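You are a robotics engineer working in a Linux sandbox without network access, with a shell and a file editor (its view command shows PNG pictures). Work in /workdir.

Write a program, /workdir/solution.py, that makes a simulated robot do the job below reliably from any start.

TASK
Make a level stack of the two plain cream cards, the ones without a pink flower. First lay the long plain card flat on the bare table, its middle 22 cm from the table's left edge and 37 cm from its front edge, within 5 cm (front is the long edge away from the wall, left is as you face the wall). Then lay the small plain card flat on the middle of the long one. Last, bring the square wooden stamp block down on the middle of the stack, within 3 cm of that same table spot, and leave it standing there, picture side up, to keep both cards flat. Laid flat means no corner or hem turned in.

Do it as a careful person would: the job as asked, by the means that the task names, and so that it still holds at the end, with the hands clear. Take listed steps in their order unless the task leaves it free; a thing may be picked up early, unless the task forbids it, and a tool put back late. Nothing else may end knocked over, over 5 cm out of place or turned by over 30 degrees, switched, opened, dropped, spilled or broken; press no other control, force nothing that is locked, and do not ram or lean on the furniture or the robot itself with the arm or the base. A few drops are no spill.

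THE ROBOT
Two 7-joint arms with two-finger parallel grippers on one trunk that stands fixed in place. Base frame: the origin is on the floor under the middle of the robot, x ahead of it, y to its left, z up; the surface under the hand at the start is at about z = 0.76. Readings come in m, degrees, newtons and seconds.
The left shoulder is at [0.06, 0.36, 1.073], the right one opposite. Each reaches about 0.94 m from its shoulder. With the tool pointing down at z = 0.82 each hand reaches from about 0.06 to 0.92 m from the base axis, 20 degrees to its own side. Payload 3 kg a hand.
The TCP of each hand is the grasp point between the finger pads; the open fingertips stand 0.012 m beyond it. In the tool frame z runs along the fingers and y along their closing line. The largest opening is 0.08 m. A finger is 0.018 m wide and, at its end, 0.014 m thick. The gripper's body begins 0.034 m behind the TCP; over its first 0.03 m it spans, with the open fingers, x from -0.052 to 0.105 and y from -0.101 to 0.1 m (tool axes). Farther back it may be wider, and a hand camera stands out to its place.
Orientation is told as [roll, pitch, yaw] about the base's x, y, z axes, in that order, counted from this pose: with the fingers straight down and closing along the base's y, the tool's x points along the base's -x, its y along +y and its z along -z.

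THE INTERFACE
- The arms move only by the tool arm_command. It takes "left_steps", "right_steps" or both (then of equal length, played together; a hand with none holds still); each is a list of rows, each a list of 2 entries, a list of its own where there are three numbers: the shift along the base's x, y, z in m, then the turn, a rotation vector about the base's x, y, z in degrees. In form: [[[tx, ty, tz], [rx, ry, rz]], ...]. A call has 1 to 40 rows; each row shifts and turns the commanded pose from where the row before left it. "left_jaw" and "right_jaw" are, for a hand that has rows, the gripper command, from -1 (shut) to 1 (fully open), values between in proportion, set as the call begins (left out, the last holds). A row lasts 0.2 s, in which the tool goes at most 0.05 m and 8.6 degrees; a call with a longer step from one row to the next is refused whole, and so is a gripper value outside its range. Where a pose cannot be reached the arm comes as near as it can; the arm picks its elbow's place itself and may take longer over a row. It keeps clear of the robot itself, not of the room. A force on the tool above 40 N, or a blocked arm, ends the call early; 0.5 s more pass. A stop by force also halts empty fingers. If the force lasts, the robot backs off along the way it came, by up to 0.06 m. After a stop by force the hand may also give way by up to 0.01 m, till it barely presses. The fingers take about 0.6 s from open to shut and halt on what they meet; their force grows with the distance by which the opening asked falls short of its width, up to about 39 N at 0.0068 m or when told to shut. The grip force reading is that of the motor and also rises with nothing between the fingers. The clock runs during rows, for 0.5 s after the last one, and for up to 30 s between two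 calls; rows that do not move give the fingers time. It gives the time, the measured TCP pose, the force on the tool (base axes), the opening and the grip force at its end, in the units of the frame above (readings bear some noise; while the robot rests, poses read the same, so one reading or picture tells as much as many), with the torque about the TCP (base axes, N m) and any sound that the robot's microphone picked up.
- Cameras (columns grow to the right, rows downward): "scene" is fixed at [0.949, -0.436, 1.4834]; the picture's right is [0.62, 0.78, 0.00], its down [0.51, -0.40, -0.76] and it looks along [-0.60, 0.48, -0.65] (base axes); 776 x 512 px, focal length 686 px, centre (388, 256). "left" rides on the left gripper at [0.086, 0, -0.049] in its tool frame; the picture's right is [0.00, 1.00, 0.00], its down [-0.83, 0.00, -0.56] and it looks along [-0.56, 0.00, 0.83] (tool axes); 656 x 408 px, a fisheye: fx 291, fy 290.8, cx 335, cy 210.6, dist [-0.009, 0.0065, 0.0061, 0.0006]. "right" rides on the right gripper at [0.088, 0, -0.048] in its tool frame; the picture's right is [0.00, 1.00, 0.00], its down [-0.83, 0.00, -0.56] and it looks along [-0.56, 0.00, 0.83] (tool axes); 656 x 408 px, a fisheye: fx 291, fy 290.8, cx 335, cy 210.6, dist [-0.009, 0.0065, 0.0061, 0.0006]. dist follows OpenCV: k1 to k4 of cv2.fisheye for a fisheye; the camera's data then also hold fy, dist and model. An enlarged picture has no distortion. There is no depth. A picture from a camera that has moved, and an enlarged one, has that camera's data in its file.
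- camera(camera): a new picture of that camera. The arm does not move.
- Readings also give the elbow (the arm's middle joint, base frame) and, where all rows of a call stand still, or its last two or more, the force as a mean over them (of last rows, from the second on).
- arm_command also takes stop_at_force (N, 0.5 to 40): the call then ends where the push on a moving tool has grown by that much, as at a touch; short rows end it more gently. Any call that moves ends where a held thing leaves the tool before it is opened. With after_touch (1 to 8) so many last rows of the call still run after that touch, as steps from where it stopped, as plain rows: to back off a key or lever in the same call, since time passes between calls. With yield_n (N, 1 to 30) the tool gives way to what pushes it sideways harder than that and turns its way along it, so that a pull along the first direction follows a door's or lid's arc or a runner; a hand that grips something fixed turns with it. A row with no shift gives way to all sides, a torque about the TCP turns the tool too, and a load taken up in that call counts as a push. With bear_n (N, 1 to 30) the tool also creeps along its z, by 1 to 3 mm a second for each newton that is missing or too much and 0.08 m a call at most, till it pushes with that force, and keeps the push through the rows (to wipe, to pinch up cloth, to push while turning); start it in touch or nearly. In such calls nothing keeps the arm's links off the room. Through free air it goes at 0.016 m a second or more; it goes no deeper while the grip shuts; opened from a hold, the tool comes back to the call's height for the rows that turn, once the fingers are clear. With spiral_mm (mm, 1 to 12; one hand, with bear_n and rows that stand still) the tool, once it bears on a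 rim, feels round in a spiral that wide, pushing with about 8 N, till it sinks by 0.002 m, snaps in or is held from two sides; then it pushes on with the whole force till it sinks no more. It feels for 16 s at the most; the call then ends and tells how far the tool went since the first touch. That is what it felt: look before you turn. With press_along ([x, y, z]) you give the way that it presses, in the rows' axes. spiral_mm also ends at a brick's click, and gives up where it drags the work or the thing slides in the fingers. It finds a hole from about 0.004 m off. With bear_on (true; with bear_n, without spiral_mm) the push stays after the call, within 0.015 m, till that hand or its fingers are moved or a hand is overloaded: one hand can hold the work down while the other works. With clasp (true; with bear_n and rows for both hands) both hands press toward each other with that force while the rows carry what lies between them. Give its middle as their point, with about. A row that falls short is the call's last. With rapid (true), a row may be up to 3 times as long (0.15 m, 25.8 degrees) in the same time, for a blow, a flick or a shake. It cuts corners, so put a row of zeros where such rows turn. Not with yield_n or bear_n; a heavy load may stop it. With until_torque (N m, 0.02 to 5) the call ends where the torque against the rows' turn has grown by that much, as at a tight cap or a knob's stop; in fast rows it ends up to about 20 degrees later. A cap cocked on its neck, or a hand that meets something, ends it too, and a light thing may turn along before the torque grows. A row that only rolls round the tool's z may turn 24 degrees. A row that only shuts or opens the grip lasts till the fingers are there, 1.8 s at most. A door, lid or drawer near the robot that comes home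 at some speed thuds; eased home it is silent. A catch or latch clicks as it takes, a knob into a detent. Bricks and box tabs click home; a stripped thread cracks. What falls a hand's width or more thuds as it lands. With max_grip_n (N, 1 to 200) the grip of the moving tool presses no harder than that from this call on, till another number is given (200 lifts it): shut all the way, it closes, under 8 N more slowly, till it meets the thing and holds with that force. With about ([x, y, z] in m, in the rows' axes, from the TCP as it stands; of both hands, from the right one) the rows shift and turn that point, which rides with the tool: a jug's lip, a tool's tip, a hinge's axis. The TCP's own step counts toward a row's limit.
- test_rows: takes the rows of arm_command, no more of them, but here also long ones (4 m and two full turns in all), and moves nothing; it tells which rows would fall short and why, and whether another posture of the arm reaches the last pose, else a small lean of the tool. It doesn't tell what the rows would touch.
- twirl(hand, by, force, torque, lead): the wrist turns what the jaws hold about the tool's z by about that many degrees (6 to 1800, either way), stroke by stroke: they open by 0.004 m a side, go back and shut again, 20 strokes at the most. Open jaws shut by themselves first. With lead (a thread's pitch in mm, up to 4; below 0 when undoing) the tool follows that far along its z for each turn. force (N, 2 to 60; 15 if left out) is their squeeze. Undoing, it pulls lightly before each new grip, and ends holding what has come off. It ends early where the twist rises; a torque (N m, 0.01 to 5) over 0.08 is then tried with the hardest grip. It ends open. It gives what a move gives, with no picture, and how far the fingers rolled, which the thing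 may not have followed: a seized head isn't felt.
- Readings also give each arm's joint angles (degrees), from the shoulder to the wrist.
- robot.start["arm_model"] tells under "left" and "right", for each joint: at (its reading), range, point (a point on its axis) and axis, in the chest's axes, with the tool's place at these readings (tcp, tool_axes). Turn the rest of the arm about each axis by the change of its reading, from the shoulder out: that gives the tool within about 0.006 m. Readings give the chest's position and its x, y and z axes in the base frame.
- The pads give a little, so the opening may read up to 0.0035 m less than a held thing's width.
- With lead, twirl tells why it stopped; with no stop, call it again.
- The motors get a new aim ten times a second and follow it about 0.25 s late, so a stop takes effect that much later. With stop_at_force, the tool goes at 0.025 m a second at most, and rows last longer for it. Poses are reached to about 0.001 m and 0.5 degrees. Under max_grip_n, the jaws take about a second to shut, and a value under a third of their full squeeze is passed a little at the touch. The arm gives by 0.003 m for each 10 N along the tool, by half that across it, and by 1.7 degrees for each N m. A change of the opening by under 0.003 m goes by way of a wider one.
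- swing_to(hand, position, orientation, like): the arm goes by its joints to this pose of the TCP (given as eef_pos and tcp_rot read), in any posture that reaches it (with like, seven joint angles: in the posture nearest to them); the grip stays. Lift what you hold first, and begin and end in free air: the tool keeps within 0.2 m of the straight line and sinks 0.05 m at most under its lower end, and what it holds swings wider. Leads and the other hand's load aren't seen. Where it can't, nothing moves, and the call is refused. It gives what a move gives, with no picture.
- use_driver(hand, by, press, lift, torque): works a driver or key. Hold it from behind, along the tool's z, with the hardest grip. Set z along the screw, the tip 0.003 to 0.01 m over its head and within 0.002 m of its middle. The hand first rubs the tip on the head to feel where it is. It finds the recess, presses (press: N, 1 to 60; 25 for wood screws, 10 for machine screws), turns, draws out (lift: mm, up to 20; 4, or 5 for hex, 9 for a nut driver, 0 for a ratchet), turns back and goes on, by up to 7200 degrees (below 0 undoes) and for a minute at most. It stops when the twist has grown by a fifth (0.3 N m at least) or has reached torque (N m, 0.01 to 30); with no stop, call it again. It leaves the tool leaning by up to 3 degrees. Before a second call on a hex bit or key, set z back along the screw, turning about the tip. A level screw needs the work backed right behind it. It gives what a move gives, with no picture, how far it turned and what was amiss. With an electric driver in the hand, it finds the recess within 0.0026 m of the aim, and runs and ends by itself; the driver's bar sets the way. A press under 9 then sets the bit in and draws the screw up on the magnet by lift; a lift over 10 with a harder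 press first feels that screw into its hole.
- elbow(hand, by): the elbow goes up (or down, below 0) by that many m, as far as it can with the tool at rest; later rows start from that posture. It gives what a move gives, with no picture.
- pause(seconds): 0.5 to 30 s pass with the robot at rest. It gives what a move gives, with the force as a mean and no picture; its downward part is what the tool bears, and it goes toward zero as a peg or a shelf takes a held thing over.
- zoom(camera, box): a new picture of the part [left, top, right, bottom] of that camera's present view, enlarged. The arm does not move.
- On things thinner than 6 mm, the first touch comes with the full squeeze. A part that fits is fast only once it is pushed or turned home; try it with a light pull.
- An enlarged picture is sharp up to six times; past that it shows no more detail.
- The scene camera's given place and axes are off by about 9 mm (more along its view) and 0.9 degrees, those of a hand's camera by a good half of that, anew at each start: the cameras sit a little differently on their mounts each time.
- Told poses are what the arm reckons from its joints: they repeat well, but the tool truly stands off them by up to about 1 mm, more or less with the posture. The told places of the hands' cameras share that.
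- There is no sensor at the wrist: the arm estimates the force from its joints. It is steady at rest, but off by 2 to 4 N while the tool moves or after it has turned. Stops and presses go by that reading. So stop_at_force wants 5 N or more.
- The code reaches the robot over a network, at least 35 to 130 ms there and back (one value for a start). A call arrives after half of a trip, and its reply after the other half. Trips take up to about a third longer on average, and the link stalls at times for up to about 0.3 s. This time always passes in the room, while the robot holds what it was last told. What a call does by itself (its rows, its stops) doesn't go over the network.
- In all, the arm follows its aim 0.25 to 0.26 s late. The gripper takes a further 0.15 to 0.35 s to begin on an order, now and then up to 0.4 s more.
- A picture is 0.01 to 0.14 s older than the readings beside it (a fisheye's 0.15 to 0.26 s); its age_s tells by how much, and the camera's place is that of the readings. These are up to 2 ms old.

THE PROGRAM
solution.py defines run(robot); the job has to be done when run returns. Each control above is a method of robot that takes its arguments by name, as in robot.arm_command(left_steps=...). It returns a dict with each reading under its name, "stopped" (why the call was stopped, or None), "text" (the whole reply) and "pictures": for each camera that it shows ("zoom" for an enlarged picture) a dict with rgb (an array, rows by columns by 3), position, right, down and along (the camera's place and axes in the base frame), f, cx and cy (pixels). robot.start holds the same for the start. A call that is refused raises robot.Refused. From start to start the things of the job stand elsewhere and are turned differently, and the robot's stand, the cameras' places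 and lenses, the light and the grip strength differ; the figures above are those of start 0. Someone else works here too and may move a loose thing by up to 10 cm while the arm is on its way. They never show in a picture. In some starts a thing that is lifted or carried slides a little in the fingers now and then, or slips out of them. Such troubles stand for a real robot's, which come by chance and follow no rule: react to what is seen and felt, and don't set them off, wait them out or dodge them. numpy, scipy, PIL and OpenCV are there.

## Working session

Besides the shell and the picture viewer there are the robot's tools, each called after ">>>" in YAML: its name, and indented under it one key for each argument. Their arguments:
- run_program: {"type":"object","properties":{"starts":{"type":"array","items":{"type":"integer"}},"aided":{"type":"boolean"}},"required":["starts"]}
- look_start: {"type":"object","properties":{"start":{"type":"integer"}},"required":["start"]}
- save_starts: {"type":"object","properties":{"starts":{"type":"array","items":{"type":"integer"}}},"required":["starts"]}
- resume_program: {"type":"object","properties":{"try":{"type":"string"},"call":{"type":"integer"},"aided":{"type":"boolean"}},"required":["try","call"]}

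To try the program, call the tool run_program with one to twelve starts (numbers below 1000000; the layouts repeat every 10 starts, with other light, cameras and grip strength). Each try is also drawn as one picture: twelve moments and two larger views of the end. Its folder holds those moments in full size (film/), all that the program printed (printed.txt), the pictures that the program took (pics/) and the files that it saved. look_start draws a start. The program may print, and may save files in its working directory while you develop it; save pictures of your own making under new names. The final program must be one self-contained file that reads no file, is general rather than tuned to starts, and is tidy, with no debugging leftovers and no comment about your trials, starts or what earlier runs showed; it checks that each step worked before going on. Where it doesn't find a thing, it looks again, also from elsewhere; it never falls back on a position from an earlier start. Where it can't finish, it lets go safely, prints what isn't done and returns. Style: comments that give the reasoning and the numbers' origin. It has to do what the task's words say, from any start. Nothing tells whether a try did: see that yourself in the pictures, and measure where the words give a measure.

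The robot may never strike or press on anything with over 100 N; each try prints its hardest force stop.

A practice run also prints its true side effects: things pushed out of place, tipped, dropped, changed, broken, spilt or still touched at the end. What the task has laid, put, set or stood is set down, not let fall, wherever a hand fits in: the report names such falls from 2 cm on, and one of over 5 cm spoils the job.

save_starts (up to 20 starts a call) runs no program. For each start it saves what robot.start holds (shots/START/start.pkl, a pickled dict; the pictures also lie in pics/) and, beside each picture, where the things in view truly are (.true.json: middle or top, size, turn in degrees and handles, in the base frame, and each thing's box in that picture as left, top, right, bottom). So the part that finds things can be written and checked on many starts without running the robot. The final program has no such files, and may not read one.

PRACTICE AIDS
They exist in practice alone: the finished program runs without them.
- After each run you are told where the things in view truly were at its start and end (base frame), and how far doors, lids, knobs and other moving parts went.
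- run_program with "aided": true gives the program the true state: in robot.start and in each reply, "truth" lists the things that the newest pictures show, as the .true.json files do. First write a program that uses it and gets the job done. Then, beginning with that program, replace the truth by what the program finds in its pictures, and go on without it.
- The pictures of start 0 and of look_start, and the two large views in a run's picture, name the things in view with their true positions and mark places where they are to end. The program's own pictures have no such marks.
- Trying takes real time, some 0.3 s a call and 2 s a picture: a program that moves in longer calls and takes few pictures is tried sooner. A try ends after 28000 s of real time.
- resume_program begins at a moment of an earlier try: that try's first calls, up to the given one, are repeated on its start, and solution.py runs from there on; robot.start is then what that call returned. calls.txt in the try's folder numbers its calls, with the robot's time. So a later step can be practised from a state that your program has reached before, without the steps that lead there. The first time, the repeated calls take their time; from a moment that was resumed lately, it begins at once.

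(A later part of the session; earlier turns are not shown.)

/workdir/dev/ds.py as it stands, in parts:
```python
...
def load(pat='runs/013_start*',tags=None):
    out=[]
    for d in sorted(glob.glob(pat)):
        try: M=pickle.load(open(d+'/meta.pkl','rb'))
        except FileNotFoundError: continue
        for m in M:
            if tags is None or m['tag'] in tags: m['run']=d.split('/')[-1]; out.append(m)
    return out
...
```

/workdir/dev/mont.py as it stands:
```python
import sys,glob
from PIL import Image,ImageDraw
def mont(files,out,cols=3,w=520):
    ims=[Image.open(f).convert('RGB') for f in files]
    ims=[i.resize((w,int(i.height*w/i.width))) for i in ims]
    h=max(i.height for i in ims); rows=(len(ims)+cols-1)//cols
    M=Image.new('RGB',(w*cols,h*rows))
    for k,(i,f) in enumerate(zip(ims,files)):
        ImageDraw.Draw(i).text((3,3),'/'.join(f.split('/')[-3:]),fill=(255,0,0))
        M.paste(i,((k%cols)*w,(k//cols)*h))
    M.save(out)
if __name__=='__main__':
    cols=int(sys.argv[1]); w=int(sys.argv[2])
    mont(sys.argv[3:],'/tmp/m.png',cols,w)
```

>>> run_program:
  starts: [105,106,107,108,109]

```text
start 105: the program ran to its end; ended at 105 s after 56 calls; force stops 0; side effects: none; picture: runs/027_start105/film.png
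truly, at the start (base frame, m): blank card middle [0.42, 0.08, 0.76], its own corners [[0.311, 0.12, 0.76], [0.314, 0.032, 0.76], [0.529, 0.04, 0.76], [0.526, 0.128, 0.76]], 100% lying open; table left side top [0.63, 0.23, 0.76], turned -90.0 degrees; paper offcut middle [0.4, -0.08, 0.76], its own corners [[0.354, -0.044, 0.76], [0.347, -0.104, 0.76], [0.446, -0.116, 0.76], [0.453, -0.056, 0.76]], 100% lying open; rose rubber stamp middle [0.287, -0.27, 0.771], turned 0.0 degrees; porcelain palette middle [0.729, -0.215, 0.771], turned -55.0 degrees; cutting mat middle [0.751, -0.3, 0.761], turned -90.0 degrees; stamped flower card middle [0.693, -0.371, 0.763], its own corners [[0.585, -0.328, 0.763], [0.586, -0.417, 0.763], [0.802, -0.415, 0.763], [0.801, -0.326, 0.763]], 100% lying open; water brush head middle [0.769, -0.421, 0.77], turned -178.0 degrees; blue ink pad lid middle [0.812, 0.385, 0.774], turned -88.0 degrees; green ink pad lid middle [0.812, 0.29, 0.774], turned -94.0 degrees; blue ink pad middle [0.812, 0.385, 0.767], turned -88.0 degrees; green ink pad middle [0.812, 0.29, 0.767], turned -94.0 degrees
truly, at the end (base frame, m): blank card middle [0.628, 0.23, 0.76], its own corners [[0.521, 0.274, 0.76], [0.52, 0.186, 0.76], [0.736, 0.185, 0.76], [0.737, 0.273, 0.76]], 100% lying open; table left side top [0.63, 0.23, 0.76], turned -90.0 degrees; paper offcut middle [0.628, 0.23, 0.761], its own corners [[0.578, 0.26, 0.761], [0.578, 0.2, 0.761], [0.678, 0.2, 0.761], [0.678, 0.26, 0.761]], 100% lying open; rose rubber stamp middle [0.628, 0.23, 0.773], turned 0.0 degrees
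Done: both cards are stacked at the spot, and the stamp stands on them.

start 106: the program ran to its end; ended at 140 s after 72 calls; force stops 0; side effects: none; picture: runs/027_start106/film.png
truly, at the start (base frame, m): blank card middle [0.42, -0.02, 0.76], its own corners [[0.311, 0.02, 0.76], [0.314, -0.068, 0.76], [0.529, -0.061, 0.76], [0.526, 0.028, 0.76]], 100% lying open; table left side top [0.63, 0.13, 0.76], turned -90.0 degrees; paper offcut middle [0.4, -0.18, 0.76], its own corners [[0.354, -0.144, 0.76], [0.347, -0.204, 0.76], [0.446, -0.216, 0.76], [0.453, -0.156, 0.76]], 100% lying open; rose rubber stamp middle [0.293, -0.375, 0.771], turned -132.0 degrees; green ink pad lid middle [0.812, 0.19, 0.774], turned -94.0 degrees; blue ink pad lid middle [0.812, 0.285, 0.774], turned -88.0 degrees; green ink pad middle [0.812, 0.19, 0.767], turned -94.0 degrees; blue ink pad middle [0.812, 0.285, 0.767], turned -88.0 degrees; pink ink pad lid middle [0.812, 0.095, 0.774], turned -87.0 degrees; pink ink pad middle [0.812, 0.095, 0.767], turned -87.0 degrees; white lamp head middle [0.846, -0.016, 1.188], turned to -0.0 degrees (shut 0.0, open 35.0); porcelain palette middle [0.729, -0.316, 0.771], turned -55.0 degrees; stamped flower card middle [0.693, -0.472, 0.763], its own corners [[0.585, -0.428, 0.763], [0.586, -0.517, 0.763], [0.802, -0.515, 0.763], [0.801, -0.427, 0.763]], 100% lying open
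truly, at the end (base frame, m): blank card middle [0.628, 0.128, 0.76], its own corners [[0.521, 0.174, 0.76], [0.52, 0.085, 0.76], [0.736, 0.082, 0.76], [0.737, 0.171, 0.76]], 100% lying open; table left side top [0.63, 0.13, 0.76], turned -90.0 degrees; paper offcut middle [0.628, 0.129, 0.761], its own corners [[0.578, 0.159, 0.761], [0.578, 0.099, 0.761], [0.678, 0.099, 0.761], [0.678, 0.159, 0.761]], 100% lying open; rose rubber stamp middle [0.63, 0.129, 0.773], turned -90.0 degrees; stamped flower card middle [0.693, -0.472, 0.763], its own corners [[0.585, -0.428, 0.763], [0.586, -0.517, 0.763], [0.802, -0.515, 0.763], [0.801, -0.427, 0.763]], 100% lying open
truly, parts that move: white lamp head turns from 0 (shut) to 35 (open) degrees: -0 at the start, -0 to -0 on the way, -0 at the end
Done: both cards are stacked at the spot, and the stamp stands on them.

start 107: the program ran to its end; ended at 137 s after 72 calls; force stops 0; side effects: none; picture: runs/027_start107/film.png
truly, at the start (base frame, m): blank card middle [0.37, 0.03, 0.76], its own corners [[0.261, 0.07, 0.76], [0.264, -0.018, 0.76], [0.479, -0.011, 0.76], [0.476, 0.078, 0.76]], 100% lying open; table left side top [0.58, 0.18, 0.76], turned -90.0 degrees; paper offcut middle [0.35, -0.13, 0.76], its own corners [[0.304, -0.094, 0.76], [0.297, -0.154, 0.76], [0.396, -0.166, 0.76], [0.403, -0.106, 0.76]], 100% lying open; rose rubber stamp middle [0.339, -0.44, 0.771], turned 38.0 degrees; green ink pad lid middle [0.762, 0.24, 0.774], turned -94.0 degrees; green ink pad middle [0.762, 0.24, 0.767], turned -94.0 degrees; blue ink pad lid middle [0.762, 0.335, 0.774], turned -88.0 degrees; blue ink pad middle [0.762, 0.335, 0.767], turned -88.0 degrees; pink ink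 pad lid middle [0.762, 0.145, 0.774], turned -87.0 degrees; pink ink pad middle [0.762, 0.145, 0.767], turned -87.0 degrees; white lamp head middle [0.796, 0.034, 1.188], turned to -0.0 degrees (shut 0.0, open 35.0); orange ink cap middle [0.925, 0.262, 0.822], turned -85.0 degrees; purple ink cap middle [0.925, 0.228, 0.822], turned -88.0 degrees; yellow ink cap middle [0.925, 0.296, 0.822], turned -98.0 degrees; blue ink cap middle [0.925, 0.194, 0.822], turned -97.0 degrees; red ink cap middle [0.925, 0.33, 0.822], turned -84.0 degrees
truly, at the end (base frame, m): blank card middle [0.582, 0.181, 0.76], its own corners [[0.474, 0.225, 0.76], [0.474, 0.136, 0.76], [0.69, 0.136, 0.76], [0.69, 0.225, 0.76]], 100% lying open; table left side top [0.58, 0.18, 0.76], turned -90.0 degrees; paper offcut middle [0.582, 0.18, 0.761], its own corners [[0.532, 0.21, 0.761], [0.532, 0.15, 0.761], [0.632, 0.15, 0.761], [0.632, 0.21, 0.761]], 100% lying open; rose rubber stamp middle [0.581, 0.179, 0.773], turned 90.0 degrees; stamped flower card middle [0.643, -0.422, 0.763], its own corners [[0.535, -0.378, 0.763], [0.536, -0.467, 0.763], [0.752, -0.465, 0.763], [0.751, -0.377, 0.763]], 100% lying open; water brush middle [0.721, -0.541, 0.77], turned -178.0 degrees; water brush head middle [0.718, -0.471, 0.77], turned -178.0 degrees
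truly, parts that move: white lamp head turns from 0 (shut) to 35 (open) degrees: -0 at the start, -0 to -0 on the way, -0 at the end
Done: both cards are stacked at the spot, and the stamp stands on them.

start 108: the program ran to its end; ended at 103 s after 56 calls; force stops 0; side effects: none; picture: runs/027_start108/film.png
truly, at the start (base frame, m): blank card middle [0.37, 0.13, 0.76], its own corners [[0.261, 0.17, 0.76], [0.264, 0.082, 0.76], [0.479, 0.089, 0.76], [0.476, 0.178, 0.76]], 100% lying open; table left side top [0.58, 0.28, 0.76], turned -90.0 degrees; paper offcut middle [0.35, -0.03, 0.76], its own corners [[0.304, 0.006, 0.76], [0.297, -0.054, 0.76], [0.396, -0.066, 0.76], [0.403, -0.006, 0.76]], 100% lying open; rose rubber stamp middle [0.232, -0.219, 0.771], turned -10.0 degrees; porcelain palette middle [0.679, -0.166, 0.771], turned -55.0 degrees; cutting mat middle [0.701, -0.25, 0.761], turned -90.0 degrees; stamped flower card middle [0.643, -0.322, 0.763], its own corners [[0.535, -0.278, 0.763], [0.536, -0.367, 0.763], [0.752, -0.365, 0.763], [0.751, -0.277, 0.763]], 100% lying open; white lamp head middle [0.796, 0.134, 1.188], turned to -0.0 degrees (shut 0.0, open 35.0); water brush head middle [0.718, -0.371, 0.77], turned -178.0 degrees
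truly, at the end (base frame, m): blank card middle [0.581, 0.277, 0.76], its own corners [[0.474, 0.323, 0.76], [0.472, 0.234, 0.76], [0.688, 0.231, 0.76], [0.69, 0.319, 0.76]], 100% lying open; table left side top [0.58, 0.28, 0.76], turned -90.0 degrees; paper offcut middle [0.581, 0.277, 0.761], its own corners [[0.532, 0.309, 0.761], [0.531, 0.249, 0.761], [0.63, 0.246, 0.761], [0.632, 0.306, 0.761]], 100% lying open; rose rubber stamp middle [0.582, 0.276, 0.773], turned -2.0 degrees; water brush middle [0.721, -0.441, 0.77], turned -178.0 degrees; stamped flower card middle [0.643, -0.322, 0.763], its own corners [[0.535, -0.278, 0.763], [0.536, -0.367, 0.763], [0.752, -0.365, 0.763], [0.751, -0.277, 0.763]], 100% lying open
truly, parts that move: white lamp head turns from 0 (shut) to 35 (open) degrees: -0 at the start, -0 to -0 on the way, -0 at the end
Done: both cards are stacked at the spot, and the stamp stands on them.

start 109: the program ran to its end; ended at 148 s after 90 calls; force stops 0; side effects: none; picture: runs/027_start109/film.png
truly, at the start (base frame, m): blank card middle [0.37, 0.03, 0.76], its own corners [[0.261, 0.07, 0.76], [0.264, -0.018, 0.76], [0.479, -0.011, 0.76], [0.476, 0.078, 0.76]], 100% lying open; table left side top [0.58, 0.18, 0.76], turned -90.0 degrees; paper offcut middle [0.35, -0.13, 0.76], its own corners [[0.304, -0.094, 0.76], [0.297, -0.154, 0.76], [0.396, -0.166, 0.76], [0.403, -0.106, 0.76]], 100% lying open; rose rubber stamp middle [0.389, -0.207, 0.771], turned -15.0 degrees; green ink pad lid middle [0.762, 0.24, 0.774], turned -94.0 degrees; blue ink pad lid middle [0.762, 0.335, 0.774], turned -88.0 degrees; green ink pad middle [0.762, 0.24, 0.767], turned -94.0 degrees; blue ink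 pad middle [0.762, 0.335, 0.767], turned -88.0 degrees; pink ink pad lid middle [0.762, 0.145, 0.774], turned -87.0 degrees; pink ink pad middle [0.762, 0.145, 0.767], turned -87.0 degrees; porcelain palette middle [0.679, -0.266, 0.771], turned -55.0 degrees; yellow ink cap middle [0.925, 0.296, 0.822], turned -98.0 degrees; orange ink cap middle [0.925, 0.262, 0.822], turned -85.0 degrees; red ink cap middle [0.925, 0.33, 0.822], turned -84.0 degrees; purple ink cap middle [0.925, 0.228, 0.822], turned -88.0 degrees; pink ink cap middle [0.925, 0.364, 0.822], turned -90.0 degrees
truly, at the end (base frame, m): blank card middle [0.581, 0.178, 0.76], its own corners [[0.473, 0.222, 0.76], [0.473, 0.134, 0.76], [0.689, 0.133, 0.76], [0.689, 0.222, 0.76]], 100% lying open; table left side top [0.58, 0.18, 0.76], turned -90.0 degrees; paper offcut middle [0.582, 0.177, 0.761], its own corners [[0.532, 0.207, 0.761], [0.532, 0.147, 0.761], [0.632, 0.148, 0.761], [0.632, 0.208, 0.761]], 100% lying open; rose rubber stamp middle [0.582, 0.177, 0.773], turned 1.0 degrees; stamped flower card middle [0.643, -0.422, 0.763], its own corners [[0.535, -0.378, 0.763], [0.536, -0.467, 0.763], [0.752, -0.465, 0.763], [0.751, -0.377, 0.763]], 100% lying open; water brush middle [0.721, -0.541, 0.77], turned -178.0 degrees; water brush head middle [0.718, -0.471, 0.77], turned -178.0 degrees
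truly, parts that move: water brush tuft turns from 0 (shut) to 65 (open) degrees: 0 at the start, 0 to 0 on the way, 0 at the end
Done: both cards are stacked at the spot, and the stamp stands on them.
```

```bash
cd /workdir; python - <<'E'
import glob
from PIL import Image, ImageDraw
ds=sorted(glob.glob('runs/026_*')+glob.glob('runs/027_*'))
M=Image.new('RGB',(5*300,2*400))
for k,d in enumerate(ds):
    f=sorted(glob.glob(d+'/pics/*_left.png'))[-1]
    im=Image.open(f).convert('RGB').crop((215,10,455,330)).resize((300,400),Image.LANCZOS)
    ImageDraw.Draw(im).text((3,3),d[9:]+' '+f.split('/')[-1],fill=(255,0,0))
    M.paste(im,((k%5)*300,(k//5)*400))
M.save('/tmp/ends.png')
E
for s in 026_start103 027_start109; do echo $s; python - $s <<'E'
import sys,glob,json
for f in sorted(glob.glob(f'runs/{sys.argv[1]}/pics/*.json'))[3:]:
    j=json.load(open(f)); print(f.split('/')[-1][:-5], [round(v,2) for v in j['position']], end='; ')
print()
E
done
```

```text
026_start103
002_right [0.3, -0.25, 1.08]; 006_left [0.3, 0.25, 1.08]; 009_left [0.32, -0.16, 0.98]; 011_left [0.32, 0.02, 0.98]; 014_left [0.3, -0.07, 1.02]; 016_left [0.26, -0.07, 0.93]; 018_left [0.3, 0.25, 1.08]; 021_left [0.27, -0.08, 0.93]; 026_left [0.28, -0.07, 0.82]; 032_left [0.52, 0.08, 0.96]; 035_left [0.25, -0.22, 0.93]; 040_left [0.26, -0.22, 0.82]; 047_left [0.29, -0.22, 0.96]; 049_left [0.24, -0.22, 0.93]; 055_left [0.26, -0.22, 0.82]; 066_left [0.52, 0.08, 0.96]; 070_right [0.3, -0.4, 0.95]; 072_right [0.3, -0.4, 0.88]; 085_right [0.31, -0.12, 0.95]; 089_left [0.29, -0.12, 0.93]; 091_left [0.28, -0.12, 0.86]; 104_left [0.52, 0.08, 0.96]; 
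027_start109
002_right [0.3, -0.25, 1.07]; 006_left [0.3, 0.25, 1.08]; 008_left [0.32, -0.06, 0.98]; 011_left [0.32, 0.12, 0.98]; 013_left [0.3, 0.03, 1.02]; 015_left [0.27, 0.03, 0.93]; 018_left [0.3, 0.25, 1.08]; 020_left [0.27, 0.03, 0.93]; 025_left [0.29, 0.03, 0.82]; 029_left [0.31, 0.03, 0.96]; 031_left [0.27, 0.03, 0.93]; 041_left [0.52, 0.18, 0.96]; 044_left [0.25, -0.12, 0.93]; 049_left [0.27, -0.12, 0.82]; 060_left [0.52, 0.18, 0.96]; 062_left [0.31, -0.19, 0.93]; 065_left [0.31, -0.19, 0.86]; 076_left [0.39, -0.08, 0.96]; 078_left [0.33, -0.14, 0.93]; 081_left [0.33, -0.14, 0.86]; 092_left [0.42, -0.01, 0.96]; 094_left [0.36, -0.08, 0.93]; 096_left [0.36, -0.08, 0.86]; 109_left [0.52, 0.18, 0.96]; 
```

View /tmp/ends.png

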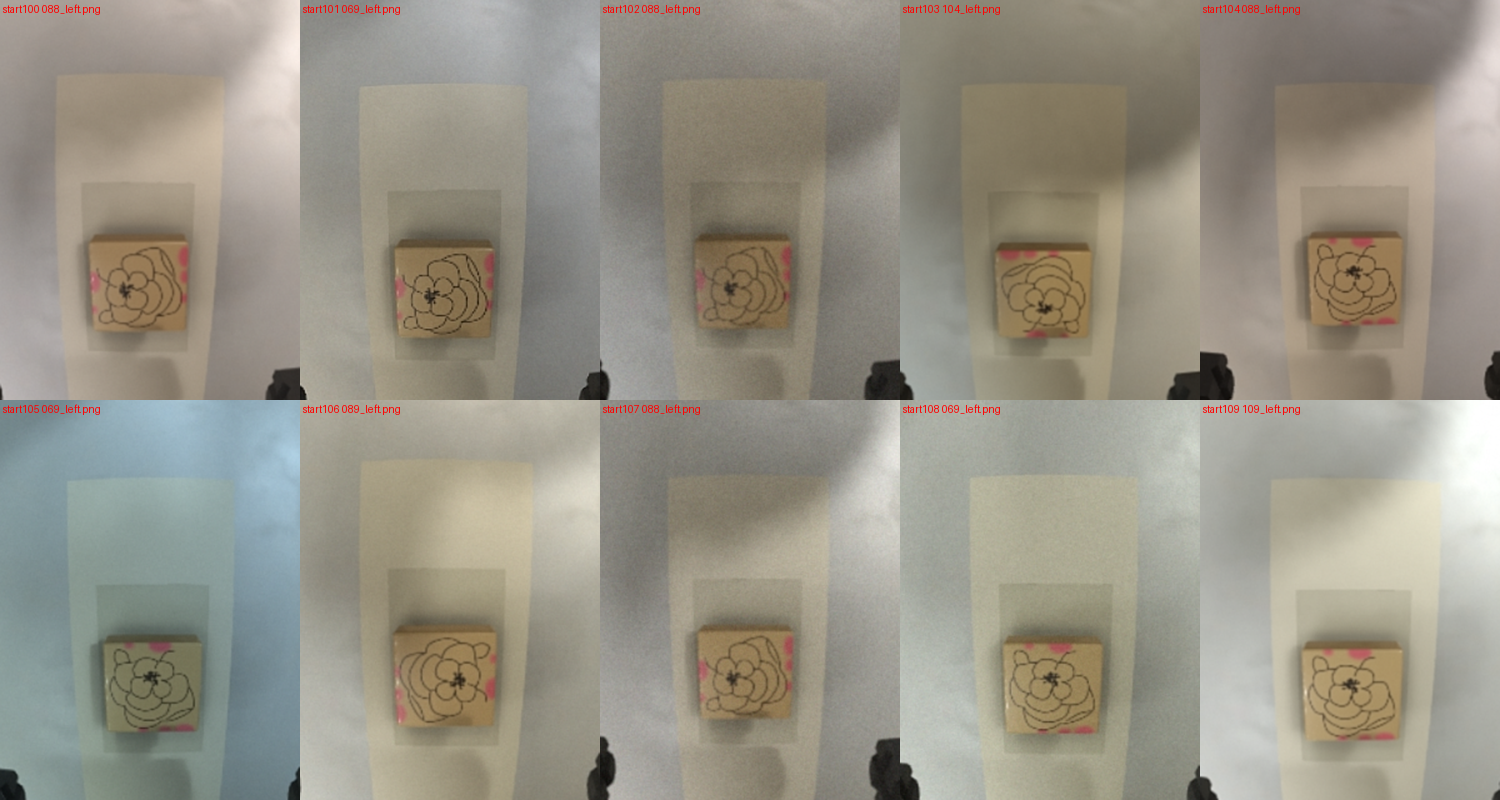

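```bash
cd /workdir && A=runs/026_start103/pics; B=runs/027_start109/pics; python dev/mont.py 3 500 $A/040_left.png $A/047_left.png $A/055_left.png $B/065_left.png $B/076_left.png $B/092_left.png; sed -n '32,48p' runs/026_start103/calls.txt | tr '\n' ';'; echo; sed -n '50,78p' runs/027_start109/calls.txt | tr '\n' ';'
```

```text
32 54.6 s camera;33 58.3 s arm_command;34 59.5 s arm_command;35 61.5 s arm_command;36 63.0 s arm_command;37 64.4 s arm_command;38 64.4 s camera;39 66.4 s arm_command;40 66.4 s camera;41 68.5 s arm_command;42 70.4 s arm_command;43 73.6 s arm_command;44 73.6 s camera;45 76.1 s arm_command;46 77.3 s arm_command;47 78.6 s arm_command;48 83.2 s arm_command;
50 84.6 s arm_command;51 84.7 s camera;52 86.5 s arm_command;53 86.6 s camera;54 88.5 s arm_command;55 90.4 s arm_command;56 91.6 s arm_command;57 93.8 s arm_command;58 96.1 s arm_command;59 98.1 s arm_command;60 99.1 s arm_command;61 100.5 s arm_command;62 100.6 s camera;63 102.6 s arm_command;64 102.7 s camera;65 104.5 s arm_command;66 104.6 s camera;67 106.5 s arm_command;68 108.4 s arm_command;69 109.6 s arm_command;70 111.8 s arm_command;71 114.4 s arm_command;72 116.7 s arm_command;73 117.7 s arm_command;74 119.1 s arm_command;75 119.2 s camera;76 121.1 s arm_command;77 121.2 s camera;78 122.8 s arm_command;
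```

View /tmp/m.png

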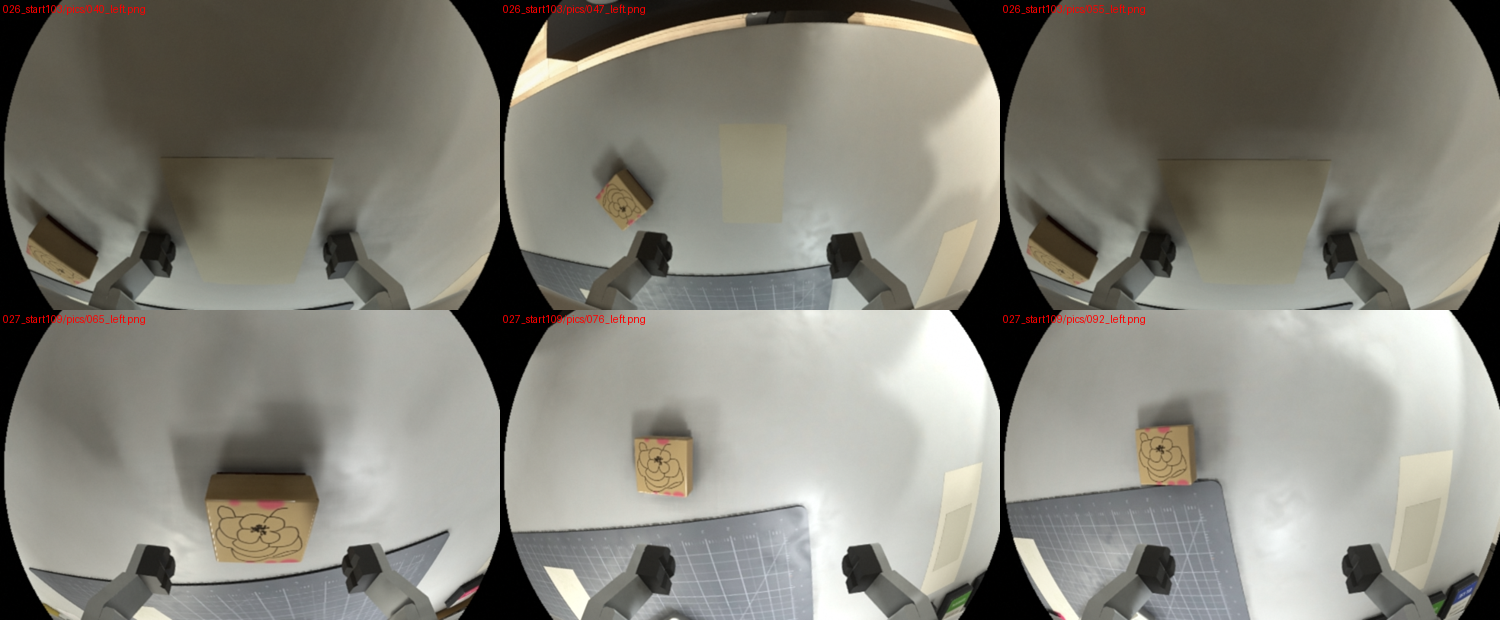

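>>> run_program:
  starts: [2310,4571,7732,9153,12484,31415,52706,68437,80218,99999]

```text
start 2310: the program ran to its end; ended at 131 s after 72 calls; force stops 0; side effects: none; picture: runs/028_start2310/film.png
truly, at the start (base frame, m): blank card middle [0.37, 0.03, 0.76], its own corners [[0.261, 0.07, 0.76], [0.264, -0.018, 0.76], [0.479, -0.011, 0.76], [0.476, 0.078, 0.76]], 100% lying open; table left side top [0.58, 0.18, 0.76], turned -90.0 degrees; paper offcut middle [0.35, -0.13, 0.76], its own corners [[0.304, -0.094, 0.76], [0.297, -0.154, 0.76], [0.396, -0.166, 0.76], [0.403, -0.106, 0.76]], 100% lying open; rose rubber stamp middle [0.283, -0.388, 0.771], turned 108.0 degrees; green ink pad lid middle [0.762, 0.24, 0.774], turned -94.0 degrees; pink ink pad lid middle [0.762, 0.145, 0.774], turned -87.0 degrees; green ink pad middle [0.762, 0.24, 0.767], turned -94.0 degrees; pink ink pad middle [0.762, 0.145, 0.767], turned -87.0 degrees; porcelain palette middle [0.679, -0.266, 0.771], turned -55.0 degrees; blue ink pad lid middle [0.762, 0.335, 0.774], turned -88.0 degrees; blue ink pad middle [0.762, 0.335, 0.767], turned -88.0 degrees; cutting mat middle [0.701, -0.35, 0.761], turned -90.0 degrees; stamped flower card middle [0.643, -0.422, 0.763], its own corners [[0.535, -0.378, 0.763], [0.536, -0.467, 0.763], [0.752, -0.465, 0.763], [0.751, -0.377, 0.763]], 100% lying open; blue ink cap middle [0.925, 0.194, 0.822], turned -97.0 degrees; purple ink cap middle [0.925, 0.228, 0.822], turned -88.0 degrees; teal ink cap middle [0.925, 0.16, 0.822], turned -82.0 degrees
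truly, at the end (base frame, m): blank card middle [0.579, 0.176, 0.76], its own corners [[0.471, 0.221, 0.76], [0.47, 0.133, 0.76], [0.686, 0.131, 0.76], [0.687, 0.22, 0.76]], 100% lying open; table left side top [0.58, 0.18, 0.76], turned -90.0 degrees; paper offcut middle [0.58, 0.176, 0.761], its own corners [[0.531, 0.207, 0.761], [0.53, 0.147, 0.761], [0.63, 0.146, 0.761], [0.631, 0.206, 0.761]], 100% lying open; rose rubber stamp middle [0.578, 0.178, 0.773], turned 90.0 degrees; stamped flower card middle [0.643, -0.422, 0.763], its own corners [[0.535, -0.378, 0.763], [0.536, -0.467, 0.763], [0.752, -0.465, 0.763], [0.751, -0.377, 0.763]], 100% lying open; water brush middle [0.721, -0.541, 0.77], turned -178.0 degrees; water brush head middle [0.718, -0.471, 0.77], turned -178.0 degrees
Done: both cards are stacked at the spot, and the stamp stands on them.

start 4571: the program ran to its end; ended at 101 s after 56 calls; force stops 0; side effects: none; picture: runs/028_start4571/film.png
truly, at the start (base frame, m): blank card middle [0.42, 0.08, 0.76], its own corners [[0.311, 0.12, 0.76], [0.314, 0.032, 0.76], [0.529, 0.039, 0.76], [0.526, 0.128, 0.76]], 100% lying open; table left side top [0.63, 0.23, 0.76], turned -90.0 degrees; paper offcut middle [0.4, -0.08, 0.76], its own corners [[0.354, -0.044, 0.76], [0.347, -0.104, 0.76], [0.446, -0.116, 0.76], [0.453, -0.056, 0.76]], 100% lying open; rose rubber stamp middle [0.351, -0.195, 0.771], turned 66.0 degrees; white lamp head middle [0.846, 0.084, 1.188], turned to -0.0 degrees (shut 0.0, open 35.0); porcelain palette middle [0.729, -0.216, 0.771], turned -55.0 degrees; green ink pad lid middle [0.812, 0.29, 0.774], turned -94.0 degrees; blue ink pad lid middle [0.812, 0.385, 0.774],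 turned -88.0 degrees; green ink pad middle [0.812, 0.29, 0.767], turned -94.0 degrees
truly, at the end (base frame, m): blank card middle [0.628, 0.227, 0.76], its own corners [[0.52, 0.271, 0.76], [0.521, 0.183, 0.76], [0.737, 0.184, 0.76], [0.736, 0.272, 0.76]], 100% lying open; table left side top [0.63, 0.23, 0.76], turned -90.0 degrees; paper offcut middle [0.627, 0.227, 0.761], its own corners [[0.577, 0.257, 0.761], [0.578, 0.197, 0.761], [0.677, 0.197, 0.761], [0.677, 0.257, 0.761]], 100% lying open; rose rubber stamp middle [0.625, 0.225, 0.773], turned 90.0 degrees
truly, parts that move: white lamp head turns from 0 (shut) to 35 (open) degrees: -0 at the start, -0 to -0 on the way, -0 at the end
Done: both cards are stacked at the spot, and the stamp stands on them.

start 7732: the program ran to its end; ended at 132 s after 72 calls; force stops 0; side effects: none; picture: runs/028_start7732/film.png
truly, at the start (base frame, m): blank card middle [0.37, -0.02, 0.76], its own corners [[0.261, 0.02, 0.76], [0.264, -0.068, 0.76], [0.479, -0.061, 0.76], [0.476, 0.028, 0.76]], 100% lying open; table left side top [0.58, 0.13, 0.76], turned -90.0 degrees; paper offcut middle [0.35, -0.18, 0.76], its own corners [[0.304, -0.144, 0.76], [0.297, -0.204, 0.76], [0.396, -0.216, 0.76], [0.403, -0.156, 0.76]], 100% lying open; rose rubber stamp middle [0.355, -0.335, 0.771], turned 117.0 degrees; green ink pad lid middle [0.762, 0.19, 0.774], turned -94.0 degrees; green ink pad middle [0.762, 0.19, 0.767], turned -94.0 degrees; blue ink pad lid middle [0.762, 0.285, 0.774], turned -88.0 degrees; pink ink pad lid middle [0.762, 0.095, 0.774], turned -87.0 degrees; blue ink pad middle [0.762, 0.285, 0.767], turned -88.0 degrees; pink ink pad middle [0.762, 0.095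, 0.767], turned -87.0 degrees; porcelain palette middle [0.679, -0.316, 0.771], turned -55.0 degrees; orange ink cap middle [0.925, 0.212, 0.822], turned -85.0 degrees; purple ink cap middle [0.925, 0.178, 0.822], turned -88.0 degrees; cutting mat middle [0.701, -0.4, 0.761], turned -90.0 degrees; yellow ink cap middle [0.925, 0.246, 0.822], turned -98.0 degrees; blue ink cap middle [0.925, 0.144, 0.822], turned -97.0 degrees
truly, at the end (base frame, m): blank card middle [0.582, 0.131, 0.76], its own corners [[0.474, 0.175, 0.76], [0.474, 0.086, 0.76], [0.69, 0.087, 0.76], [0.69, 0.175, 0.76]], 100% lying open; table left side top [0.58, 0.13, 0.76], turned -90.0 degrees; paper offcut middle [0.581, 0.13, 0.761], its own corners [[0.531, 0.16, 0.761], [0.532, 0.1, 0.761], [0.631, 0.101, 0.761], [0.631, 0.161, 0.761]], 100% lying open; rose rubber stamp middle [0.58, 0.129, 0.773], turned 91.0 degrees; stamped flower card middle [0.643, -0.472, 0.763], its own corners [[0.535, -0.428, 0.763], [0.536, -0.517, 0.763], [0.752, -0.515, 0.763], [0.751, -0.427, 0.763]], 100% lying open; water brush middle [0.721, -0.591, 0.77], turned -178.0 degrees; water brush head middle [0.718, -0.521, 0.77], turned -178.0 degrees; cutting mat middle [0.701, -0.4, 0.761], turned -90.0 degrees
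Done: both cards are stacked at the spot, and the stamp stands on them.

start 9153: the program ran to its end; ended at 289 s after 184 calls; force stops 0; side effects: none; picture: runs/028_start9153/film.png
truly, at the start (base frame, m): blank card middle [0.37, -0.07, 0.76], its own corners [[0.261, -0.03, 0.76], [0.264, -0.118, 0.76], [0.479, -0.111, 0.76], [0.476, -0.022, 0.76]], 100% lying open; table left side top [0.58, 0.08, 0.76], turned -90.0 degrees; paper offcut middle [0.35, -0.23, 0.76], its own corners [[0.304, -0.194, 0.76], [0.297, -0.254, 0.76], [0.396, -0.266, 0.76], [0.403, -0.206, 0.76]], 100% lying open; rose rubber stamp middle [0.359, -0.367, 0.771], turned -149.0 degrees; porcelain palette middle [0.679, -0.366, 0.771], turned -55.0 degrees; cutting mat middle [0.701, -0.45, 0.761], turned -90.0 degrees; stamped flower card middle [0.643, -0.522, 0.763], its own corners [[0.535, -0.478, 0.763], [0.536, -0.567, 0.763], [0.752, -0.565, 0.763], [0.751, -0.477, 0.763]], 100% lying open; water brush head middle [0.718, -0.571, 0.77], turned -178.0 degrees; white lamp head middle [0.796, -0.066, 1.188], turned to -0.0 degrees (shut 0.0, open 35.0); pink ink pad lid middle [0.762, 0.045, 0.774], turned -87.0 degrees; green ink pad lid middle [0.762, 0.14, 0.774], turned -94.0 degrees; pink ink pad middle [0.762, 0.045, 0.767], turned -87.0 degrees; green ink pad middle [0.762, 0.14, 0.767], turned -94.0 degrees; water brush middle [0.721, -0.641, 0.77], turned -178.0 degrees; blue ink pad lid middle [0.762, 0.235, 0.774], turned -88.0 degrees; blue ink pad middle [0.762, 0.235, 0.767], turned -88.0 degrees
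truly, at the end (base frame, m): blank card middle [0.576, 0.072, 0.76], its own corners [[0.469, 0.118, 0.76], [0.467, 0.029, 0.76], [0.683, 0.026, 0.76], [0.685, 0.115, 0.76]], 100% lying open; table left side top [0.58, 0.08, 0.76], turned -90.0 degrees; paper offcut middle [0.575, 0.072, 0.761], its own corners [[0.525, 0.102, 0.761], [0.525, 0.042, 0.761], [0.625, 0.042, 0.761], [0.625, 0.102, 0.761]], 100% lying open; rose rubber stamp middle [0.575, 0.073, 0.773], turned -179.0 degrees; stamped flower card middle [0.643, -0.522, 0.763], its own corners [[0.535, -0.478, 0.763], [0.536, -0.567, 0.763], [0.752, -0.565, 0.763], [0.751, -0.477, 0.763]], 100% lying open; water brush head middle [0.718, -0.571, 0.77], turned -178.0 degrees; water brush middle [0.721, -0.641, 0.77], turned -178.0 degrees; cutting mat middle [0.701, -0.45, 0.761], turned -90.0 degrees; porcelain palette middle [0.679, -0.366, 0.771], turned -55.0 degrees
truly, parts that move: white lamp head turns from 0 (shut) to 35 (open) degrees: -0 at the start, -0 to -0 on the way, -0 at the end; water brush tuft turns from 0 (shut) to 65 (open) degrees: 0 at the start, 0 to 0 on the way, 0 at the end
Done: both cards are stacked at the spot, and the stamp stands on them.

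start 12484: the program ran to its end; ended at 143 s after 80 calls; force stops 0; side effects: none; picture: runs/028_start12484/film.png
truly, at the start (base frame, m): blank card middle [0.37, 0.03, 0.76], its own corners [[0.261, 0.07, 0.76], [0.264, -0.018, 0.76], [0.479, -0.011, 0.76], [0.476, 0.078, 0.76]], 100% lying open; table left side top [0.58, 0.18, 0.76], turned -90.0 degrees; paper offcut middle [0.35, -0.13, 0.76], its own corners [[0.304, -0.094, 0.76], [0.297, -0.154, 0.76], [0.396, -0.166, 0.76], [0.403, -0.106, 0.76]], 100% lying open; rose rubber stamp middle [0.423, -0.442, 0.771], turned -9.0 degrees; porcelain palette middle [0.679, -0.266, 0.771], turned -55.0 degrees; cutting mat middle [0.701, -0.35, 0.761], turned -90.0 degrees; stamped flower card middle [0.643, -0.422, 0.763], its own corners [[0.535, -0.378, 0.763], [0.536, -0.467, 0.763], [0.752, -0.465, 0.763], [0.751, -0.377, 0.763]], 100% lying open; green ink pad lid middle [0.762, 0.24, 0.774], turned -94.0 degrees; water brush head middle [0.718, -0.471, 0.77], turned -178.0 degrees; white lamp head middle [0.796, 0.034, 1.188], turned to -0.0 degrees (shut 0.0, open 35.0); green ink pad middle [0.762, 0.24, 0.767], turned -94.0 degrees; blue ink pad lid middle [0.762, 0.335, 0.774], turned -88.0 degrees; blue ink pad middle [0.762, 0.335, 0.767], turned -88.0 degrees; pink ink pad lid middle [0.762, 0.145, 0.774], turned -87.0 degrees; pink ink pad middle [0.762, 0.145, 0.767], turned -87.0 degrees; water brush middle [0.721, -0.541, 0.77], turned -178.0 degrees
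truly, at the end (base frame, m): blank card middle [0.578, 0.176, 0.76], its own corners [[0.471, 0.222, 0.76], [0.47, 0.134, 0.76], [0.686, 0.131, 0.76], [0.687, 0.219, 0.76]], 100% lying open; table left side top [0.58, 0.18, 0.76], turned -90.0 degrees; paper offcut middle [0.578, 0.176, 0.761], its own corners [[0.528, 0.207, 0.761], [0.528, 0.147, 0.761], [0.628, 0.146, 0.761], [0.628, 0.206, 0.761]], 100% lying open; rose rubber stamp middle [0.579, 0.176, 0.773], turned 1.0 degrees; stamped flower card middle [0.643, -0.422, 0.763], its own corners [[0.535, -0.378, 0.763], [0.536, -0.467, 0.763], [0.752, -0.465, 0.763], [0.751, -0.377, 0.763]], 100% lying open; water brush middle [0.721, -0.541, 0.77], turned -178.0 degrees; water brush head middle [0.718, -0.471, 0.77], turned -178.0 degrees
truly, parts that move: white lamp head turns from 0 (shut) to 35 (open) degrees: -0 at the start, -0 to -0 on the way, -0 at the end; water brush tuft turns from 0 (shut) to 65 (open) degrees: 0 at the start, 0 to 0 on the way, 0 at the end
Done: both cards are stacked at the spot, and the stamp stands on them.

start 31415: the program ran to its end; ended at 102 s after 56 calls; force stops 0; side effects: none; picture: runs/028_start31415/film.png
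truly, at the start (base frame, m): blank card middle [0.42, 0.08, 0.76], its own corners [[0.311, 0.12, 0.76], [0.314, 0.032, 0.76], [0.529, 0.039, 0.76], [0.526, 0.128, 0.76]], 100% lying open; table left side top [0.63, 0.23, 0.76], turned -90.0 degrees; paper offcut middle [0.4, -0.08, 0.76], its own corners [[0.354, -0.044, 0.76], [0.347, -0.104, 0.76], [0.446, -0.116, 0.76], [0.453, -0.056, 0.76]], 100% lying open; rose rubber stamp middle [0.287, -0.27, 0.771], turned 0.0 degrees; porcelain palette middle [0.729, -0.216, 0.771], turned -55.0 degrees; white lamp head middle [0.846, 0.084, 1.188], turned to -0.0 degrees (shut 0.0, open 35.0); cutting mat middle [0.751, -0.3, 0.761], turned -90.0 degrees; stamped flower card middle [0.693, -0.372, 0.763], its own corners [[0.585, -0.328, 0.763], [0.586, -0.417, 0.763], [0.802, -0.415, 0.763], [0.801, -0.327, 0.763]], 100% lying open; blue ink pad lid middle [0.812, 0.385, 0.774], turned -88.0 degrees; green ink pad lid middle [0.812, 0.29, 0.774], turned -94.0 degrees; blue ink pad middle [0.812, 0.385, 0.767], turned -88.0 degrees; green ink pad middle [0.812, 0.29, 0.767], turned -94.0 degrees; water brush head middle [0.768, -0.421, 0.77], turned -178.0 degrees; pink ink pad lid middle [0.812, 0.195, 0.774], turned -87.0 degrees; pink ink pad middle [0.812, 0.195, 0.767], turned -87.0 degrees
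truly, at the end (base frame, m): blank card middle [0.628, 0.23, 0.76], its own corners [[0.52, 0.275, 0.76], [0.52, 0.186, 0.76], [0.736, 0.186, 0.76], [0.736, 0.274, 0.76]], 100% lying open; table left side top [0.63, 0.23, 0.76], turned -90.0 degrees; paper offcut middle [0.63, 0.229, 0.761], its own corners [[0.579, 0.258, 0.761], [0.58, 0.198, 0.761], [0.68, 0.199, 0.761], [0.679, 0.259, 0.761]], 100% lying open; rose rubber stamp middle [0.628, 0.227, 0.773], turned 1.0 degrees
truly, parts that move: white lamp head turns from 0 (shut) to 35 (open) degrees: -0 at the start, -0 to -0 on the way, -0 at the end
Done: both cards are stacked at the spot, and the stamp stands on them.

start 52706: the program ran to its end; ended at 152 s after 85 calls; force stops 1, the hardest at 40 N; side effects: none; picture: runs/028_start52706/film.png
truly, at the start (base frame, m): blank card middle [0.42, -0.02, 0.76], its own corners [[0.311, 0.02, 0.76], [0.314, -0.068, 0.76], [0.529, -0.06, 0.76], [0.526, 0.028, 0.76]], 100% lying open; table left side top [0.63, 0.13, 0.76], turned -90.0 degrees; paper offcut middle [0.4, -0.18, 0.76], its own corners [[0.354, -0.144, 0.76], [0.347, -0.204, 0.76], [0.446, -0.216, 0.76], [0.453, -0.156, 0.76]], 100% lying open; rose rubber stamp middle [0.293, -0.375, 0.771], turned -132.0 degrees; white lamp head middle [0.846, -0.016, 1.188], turned to -0.0 degrees (shut 0.0, open 35.0); green ink pad lid middle [0.812, 0.19, 0.774], turned -94.0 degrees; green ink pad middle [0.812, 0.19, 0.767], turned -94.0 degrees; pink ink pad lid middle [0.812, 0.095, 0.774], turned -87.0 degrees; blue ink pad lid middle [0.812, 0.285, 0.774], turned -88.0 degrees; pink ink pad middle [0.812, 0.095, 0.767], turned -87.0 degrees; blue ink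 pad middle [0.812, 0.285, 0.767], turned -88.0 degrees; porcelain palette middle [0.729, -0.315, 0.771], turned -55.0 degrees; purple ink cap middle [0.975, 0.178, 0.822], turned -88.0 degrees; orange ink cap middle [0.975, 0.212, 0.822], turned -85.0 degrees; blue ink cap middle [0.975, 0.144, 0.822], turned -97.0 degrees; yellow ink cap middle [0.975, 0.246, 0.822], turned -98.0 degrees
truly, at the end (base frame, m): blank card middle [0.632, 0.13, 0.76], its own corners [[0.524, 0.175, 0.76], [0.524, 0.087, 0.76], [0.74, 0.086, 0.76], [0.74, 0.174, 0.76]], 100% lying open; table left side top [0.63, 0.13, 0.76], turned -90.0 degrees; paper offcut middle [0.63, 0.131, 0.761], its own corners [[0.58, 0.161, 0.761], [0.58, 0.101, 0.761], [0.68, 0.101, 0.761], [0.68, 0.161, 0.761]], 100% lying open; rose rubber stamp middle [0.631, 0.132, 0.773], turned -90.0 degrees; stamped flower card middle [0.693, -0.471, 0.763], its own corners [[0.585, -0.428, 0.763], [0.586, -0.517, 0.763], [0.802, -0.515, 0.763], [0.801, -0.426, 0.763]], 100% lying open
truly, parts that move: white lamp head turns from 0 (shut) to 35 (open) degrees: -0 at the start, -0 to -0 on the way, -0 at the end
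Done: both cards are stacked at the spot, and the stamp stands on them.

start 68437: the program ran to its end; ended at 133 s after 72 calls; force stops 0; side effects: none; picture: runs/028_start68437/film.png
truly, at the start (base frame, m): blank card middle [0.37, 0.03, 0.76], its own corners [[0.261, 0.07, 0.76], [0.264, -0.018, 0.76], [0.479, -0.011, 0.76], [0.476, 0.078, 0.76]], 100% lying open; table left side top [0.58, 0.18, 0.76], turned -90.0 degrees; paper offcut middle [0.35, -0.13, 0.76], its own corners [[0.304, -0.094, 0.76], [0.297, -0.154, 0.76], [0.396, -0.166, 0.76], [0.403, -0.106, 0.76]], 100% lying open; rose rubber stamp middle [0.339, -0.44, 0.771], turned 38.0 degrees; porcelain palette middle [0.679, -0.266, 0.771], turned -55.0 degrees; cutting mat middle [0.701, -0.35, 0.761], turned -90.0 degrees; stamped flower card middle [0.643, -0.422, 0.763], its own corners [[0.535, -0.378, 0.763], [0.536, -0.467, 0.763], [0.752, -0.465, 0.763], [0.751, -0.377, 0.763]], 100% lying open; water brush head middle [0.718, -0.471, 0.77], turned -178.0 degrees; white lamp head middle [0.796, 0.034, 1.188], turned to -0.0 degrees (shut 0.0, open 35.0); water brush middle [0.721, -0.541, 0.77], turned -178.0 degrees; green ink pad lid middle [0.762, 0.24, 0.774], turned -94.0 degrees; green ink pad middle [0.762, 0.24, 0.767], turned -94.0 degrees; pink ink pad lid middle [0.762, 0.145, 0.774], turned -87.0 degrees; pink ink pad middle [0.762, 0.145, 0.767], turned -87.0 degrees; blue ink pad lid middle [0.762, 0.335, 0.774], turned -88.0 degrees; blue ink pad middle [0.762, 0.335, 0.767], turned -88.0 degrees
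truly, at the end (base frame, m): blank card middle [0.582, 0.176, 0.76], its own corners [[0.475, 0.221, 0.76], [0.474, 0.133, 0.76], [0.69, 0.131, 0.76], [0.691, 0.219, 0.76]], 100% lying open; table left side top [0.58, 0.18, 0.76], turned -90.0 degrees; paper offcut middle [0.583, 0.176, 0.761], its own corners [[0.533, 0.207, 0.761], [0.533, 0.147, 0.761], [0.633, 0.146, 0.761], [0.633, 0.206, 0.761]], 100% lying open; rose rubber stamp middle [0.581, 0.178, 0.773], turned 90.0 degrees; stamped flower card middle [0.643, -0.422, 0.763], its own corners [[0.535, -0.378, 0.763], [0.536, -0.467, 0.763], [0.752, -0.465, 0.763], [0.751, -0.377, 0.763]], 100% lying open; water brush middle [0.721, -0.541, 0.77], turned -178.0 degrees; water brush head middle [0.718, -0.471, 0.77], turned -178.0 degrees
truly, parts that move: white lamp head turns from 0 (shut) to 35 (open) degrees: -0 at the start, -0 to -0 on the way, -0 at the end
Done: both cards are stacked at the spot, and the stamp stands on them.

start 80218: the program ran to its end; ended at 117 s after 69 calls; force stops 0; side effects: none; picture: runs/028_start80218/film.png
truly, at the start (base frame, m): blank card middle [0.37, 0.13, 0.76], its own corners [[0.261, 0.17, 0.76], [0.264, 0.082, 0.76], [0.479, 0.09, 0.76], [0.476, 0.178, 0.76]], 100% lying open; table left side top [0.58, 0.28, 0.76], turned -90.0 degrees; paper offcut middle [0.35, -0.03, 0.76], its own corners [[0.304, 0.006, 0.76], [0.297, -0.054, 0.76], [0.396, -0.066, 0.76], [0.403, -0.006, 0.76]], 100% lying open; rose rubber stamp middle [0.232, -0.219, 0.771], turned -10.0 degrees; porcelain palette middle [0.679, -0.165, 0.771], turned -55.0 degrees; blue ink pad lid middle [0.762, 0.435, 0.774], turned -88.0 degrees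; green ink pad lid middle [0.762, 0.34, 0.774], turned -94.0 degrees; blue ink pad middle [0.762, 0.435, 0.767], turned -88.0 degrees; green ink pad middle [0.762, 0.34, 0.767], turned -94.0 degrees
truly, at the end (base frame, m): blank card middle [0.579, 0.276, 0.76], its own corners [[0.472, 0.323, 0.76], [0.47, 0.234, 0.76], [0.686, 0.23, 0.76], [0.688, 0.318, 0.76]], 100% lying open; table left side top [0.58, 0.28, 0.76], turned -90.0 degrees; paper offcut middle [0.578, 0.276, 0.761], its own corners [[0.529, 0.307, 0.761], [0.528, 0.247, 0.761], [0.628, 0.245, 0.761], [0.629, 0.305, 0.761]], 100% lying open; rose rubber stamp middle [0.582, 0.276, 0.773], turned -2.0 degrees; water brush middle [0.721, -0.441, 0.77], turned -178.0 degrees; stamped flower card middle [0.643, -0.321, 0.763], its own corners [[0.535, -0.278, 0.763], [0.536, -0.367, 0.763], [0.752, -0.365, 0.763], [0.751, -0.276, 0.763]], 100% lying open
truly, parts that move: white lamp head turns from 0 (shut) to 35 (open) degrees: -0 at the start, -0 to -0 on the way, -0 at the end
Done: both cards are stacked at the spot, and the stamp stands on them.

start 99999: the program ran to its end; ended at 131 s after 82 calls; force stops 0; side effects: none; picture: runs/028_start99999/film.png
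truly, at the start (base frame, m): blank card middle [0.37, 0.03, 0.76], its own corners [[0.261, 0.07, 0.76], [0.264, -0.018, 0.76], [0.479, -0.011, 0.76], [0.476, 0.078, 0.76]], 100% lying open; table left side top [0.58, 0.18, 0.76], turned -90.0 degrees; paper offcut middle [0.35, -0.13, 0.76], its own corners [[0.304, -0.094, 0.76], [0.297, -0.154, 0.76], [0.396, -0.166, 0.76], [0.403, -0.106, 0.76]], 100% lying open; rose rubber stamp middle [0.389, -0.207, 0.771], turned -15.0 degrees; porcelain palette middle [0.679, -0.266, 0.771], turned -55.0 degrees; cutting mat middle [0.701, -0.35, 0.761], turned -90.0 degrees; stamped flower card middle [0.643, -0.422, 0.763], its own corners [[0.535, -0.378, 0.763], [0.536, -0.467, 0.763], [0.752, -0.465, 0.763], [0.751, -0.377, 0.763]], 100% lying open; blue ink pad lid middle [0.762, 0.335, 0.774], turned -88.0 degrees; green ink pad lid middle [0.762, 0.24, 0.774], turned -94.0 degrees; blue ink pad middle [0.762, 0.335, 0.767], turned -88.0 degrees; green ink pad middle [0.762, 0.24, 0.767], turned -94.0 degrees; pink ink pad lid middle [0.762, 0.145, 0.774], turned -87.0 degrees; water brush head middle [0.718, -0.471, 0.77], turned -178.0 degrees; pink ink pad middle [0.762, 0.145, 0.767], turned -87.0 degrees; pencil middle [0.975, -0.18, 0.764], turned -86.0 degrees; yellow ink cap middle [0.925, 0.296, 0.822], turned -98.0 degrees
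truly, at the end (base frame, m): blank card middle [0.581, 0.177, 0.76], its own corners [[0.473, 0.222, 0.76], [0.473, 0.133, 0.76], [0.689, 0.133, 0.76], [0.689, 0.221, 0.76]], 100% lying open; table left side top [0.58, 0.18, 0.76], turned -90.0 degrees; paper offcut middle [0.58, 0.177, 0.761], its own corners [[0.53, 0.207, 0.761], [0.53, 0.147, 0.761], [0.63, 0.147, 0.761], [0.63, 0.207, 0.761]], 100% lying open; rose rubber stamp middle [0.583, 0.176, 0.773], turned 0.0 degrees; stamped flower card middle [0.643, -0.422, 0.763], its own corners [[0.535, -0.378, 0.763], [0.536, -0.467, 0.763], [0.752, -0.465, 0.763], [0.751, -0.377, 0.763]], 100% lying open; water brush middle [0.721, -0.541, 0.77], turned -178.0 degrees; water brush head middle [0.718, -0.471, 0.77], turned -178.0 degrees
Done: both cards are stacked at the spot, and the stamp stands on them.
```

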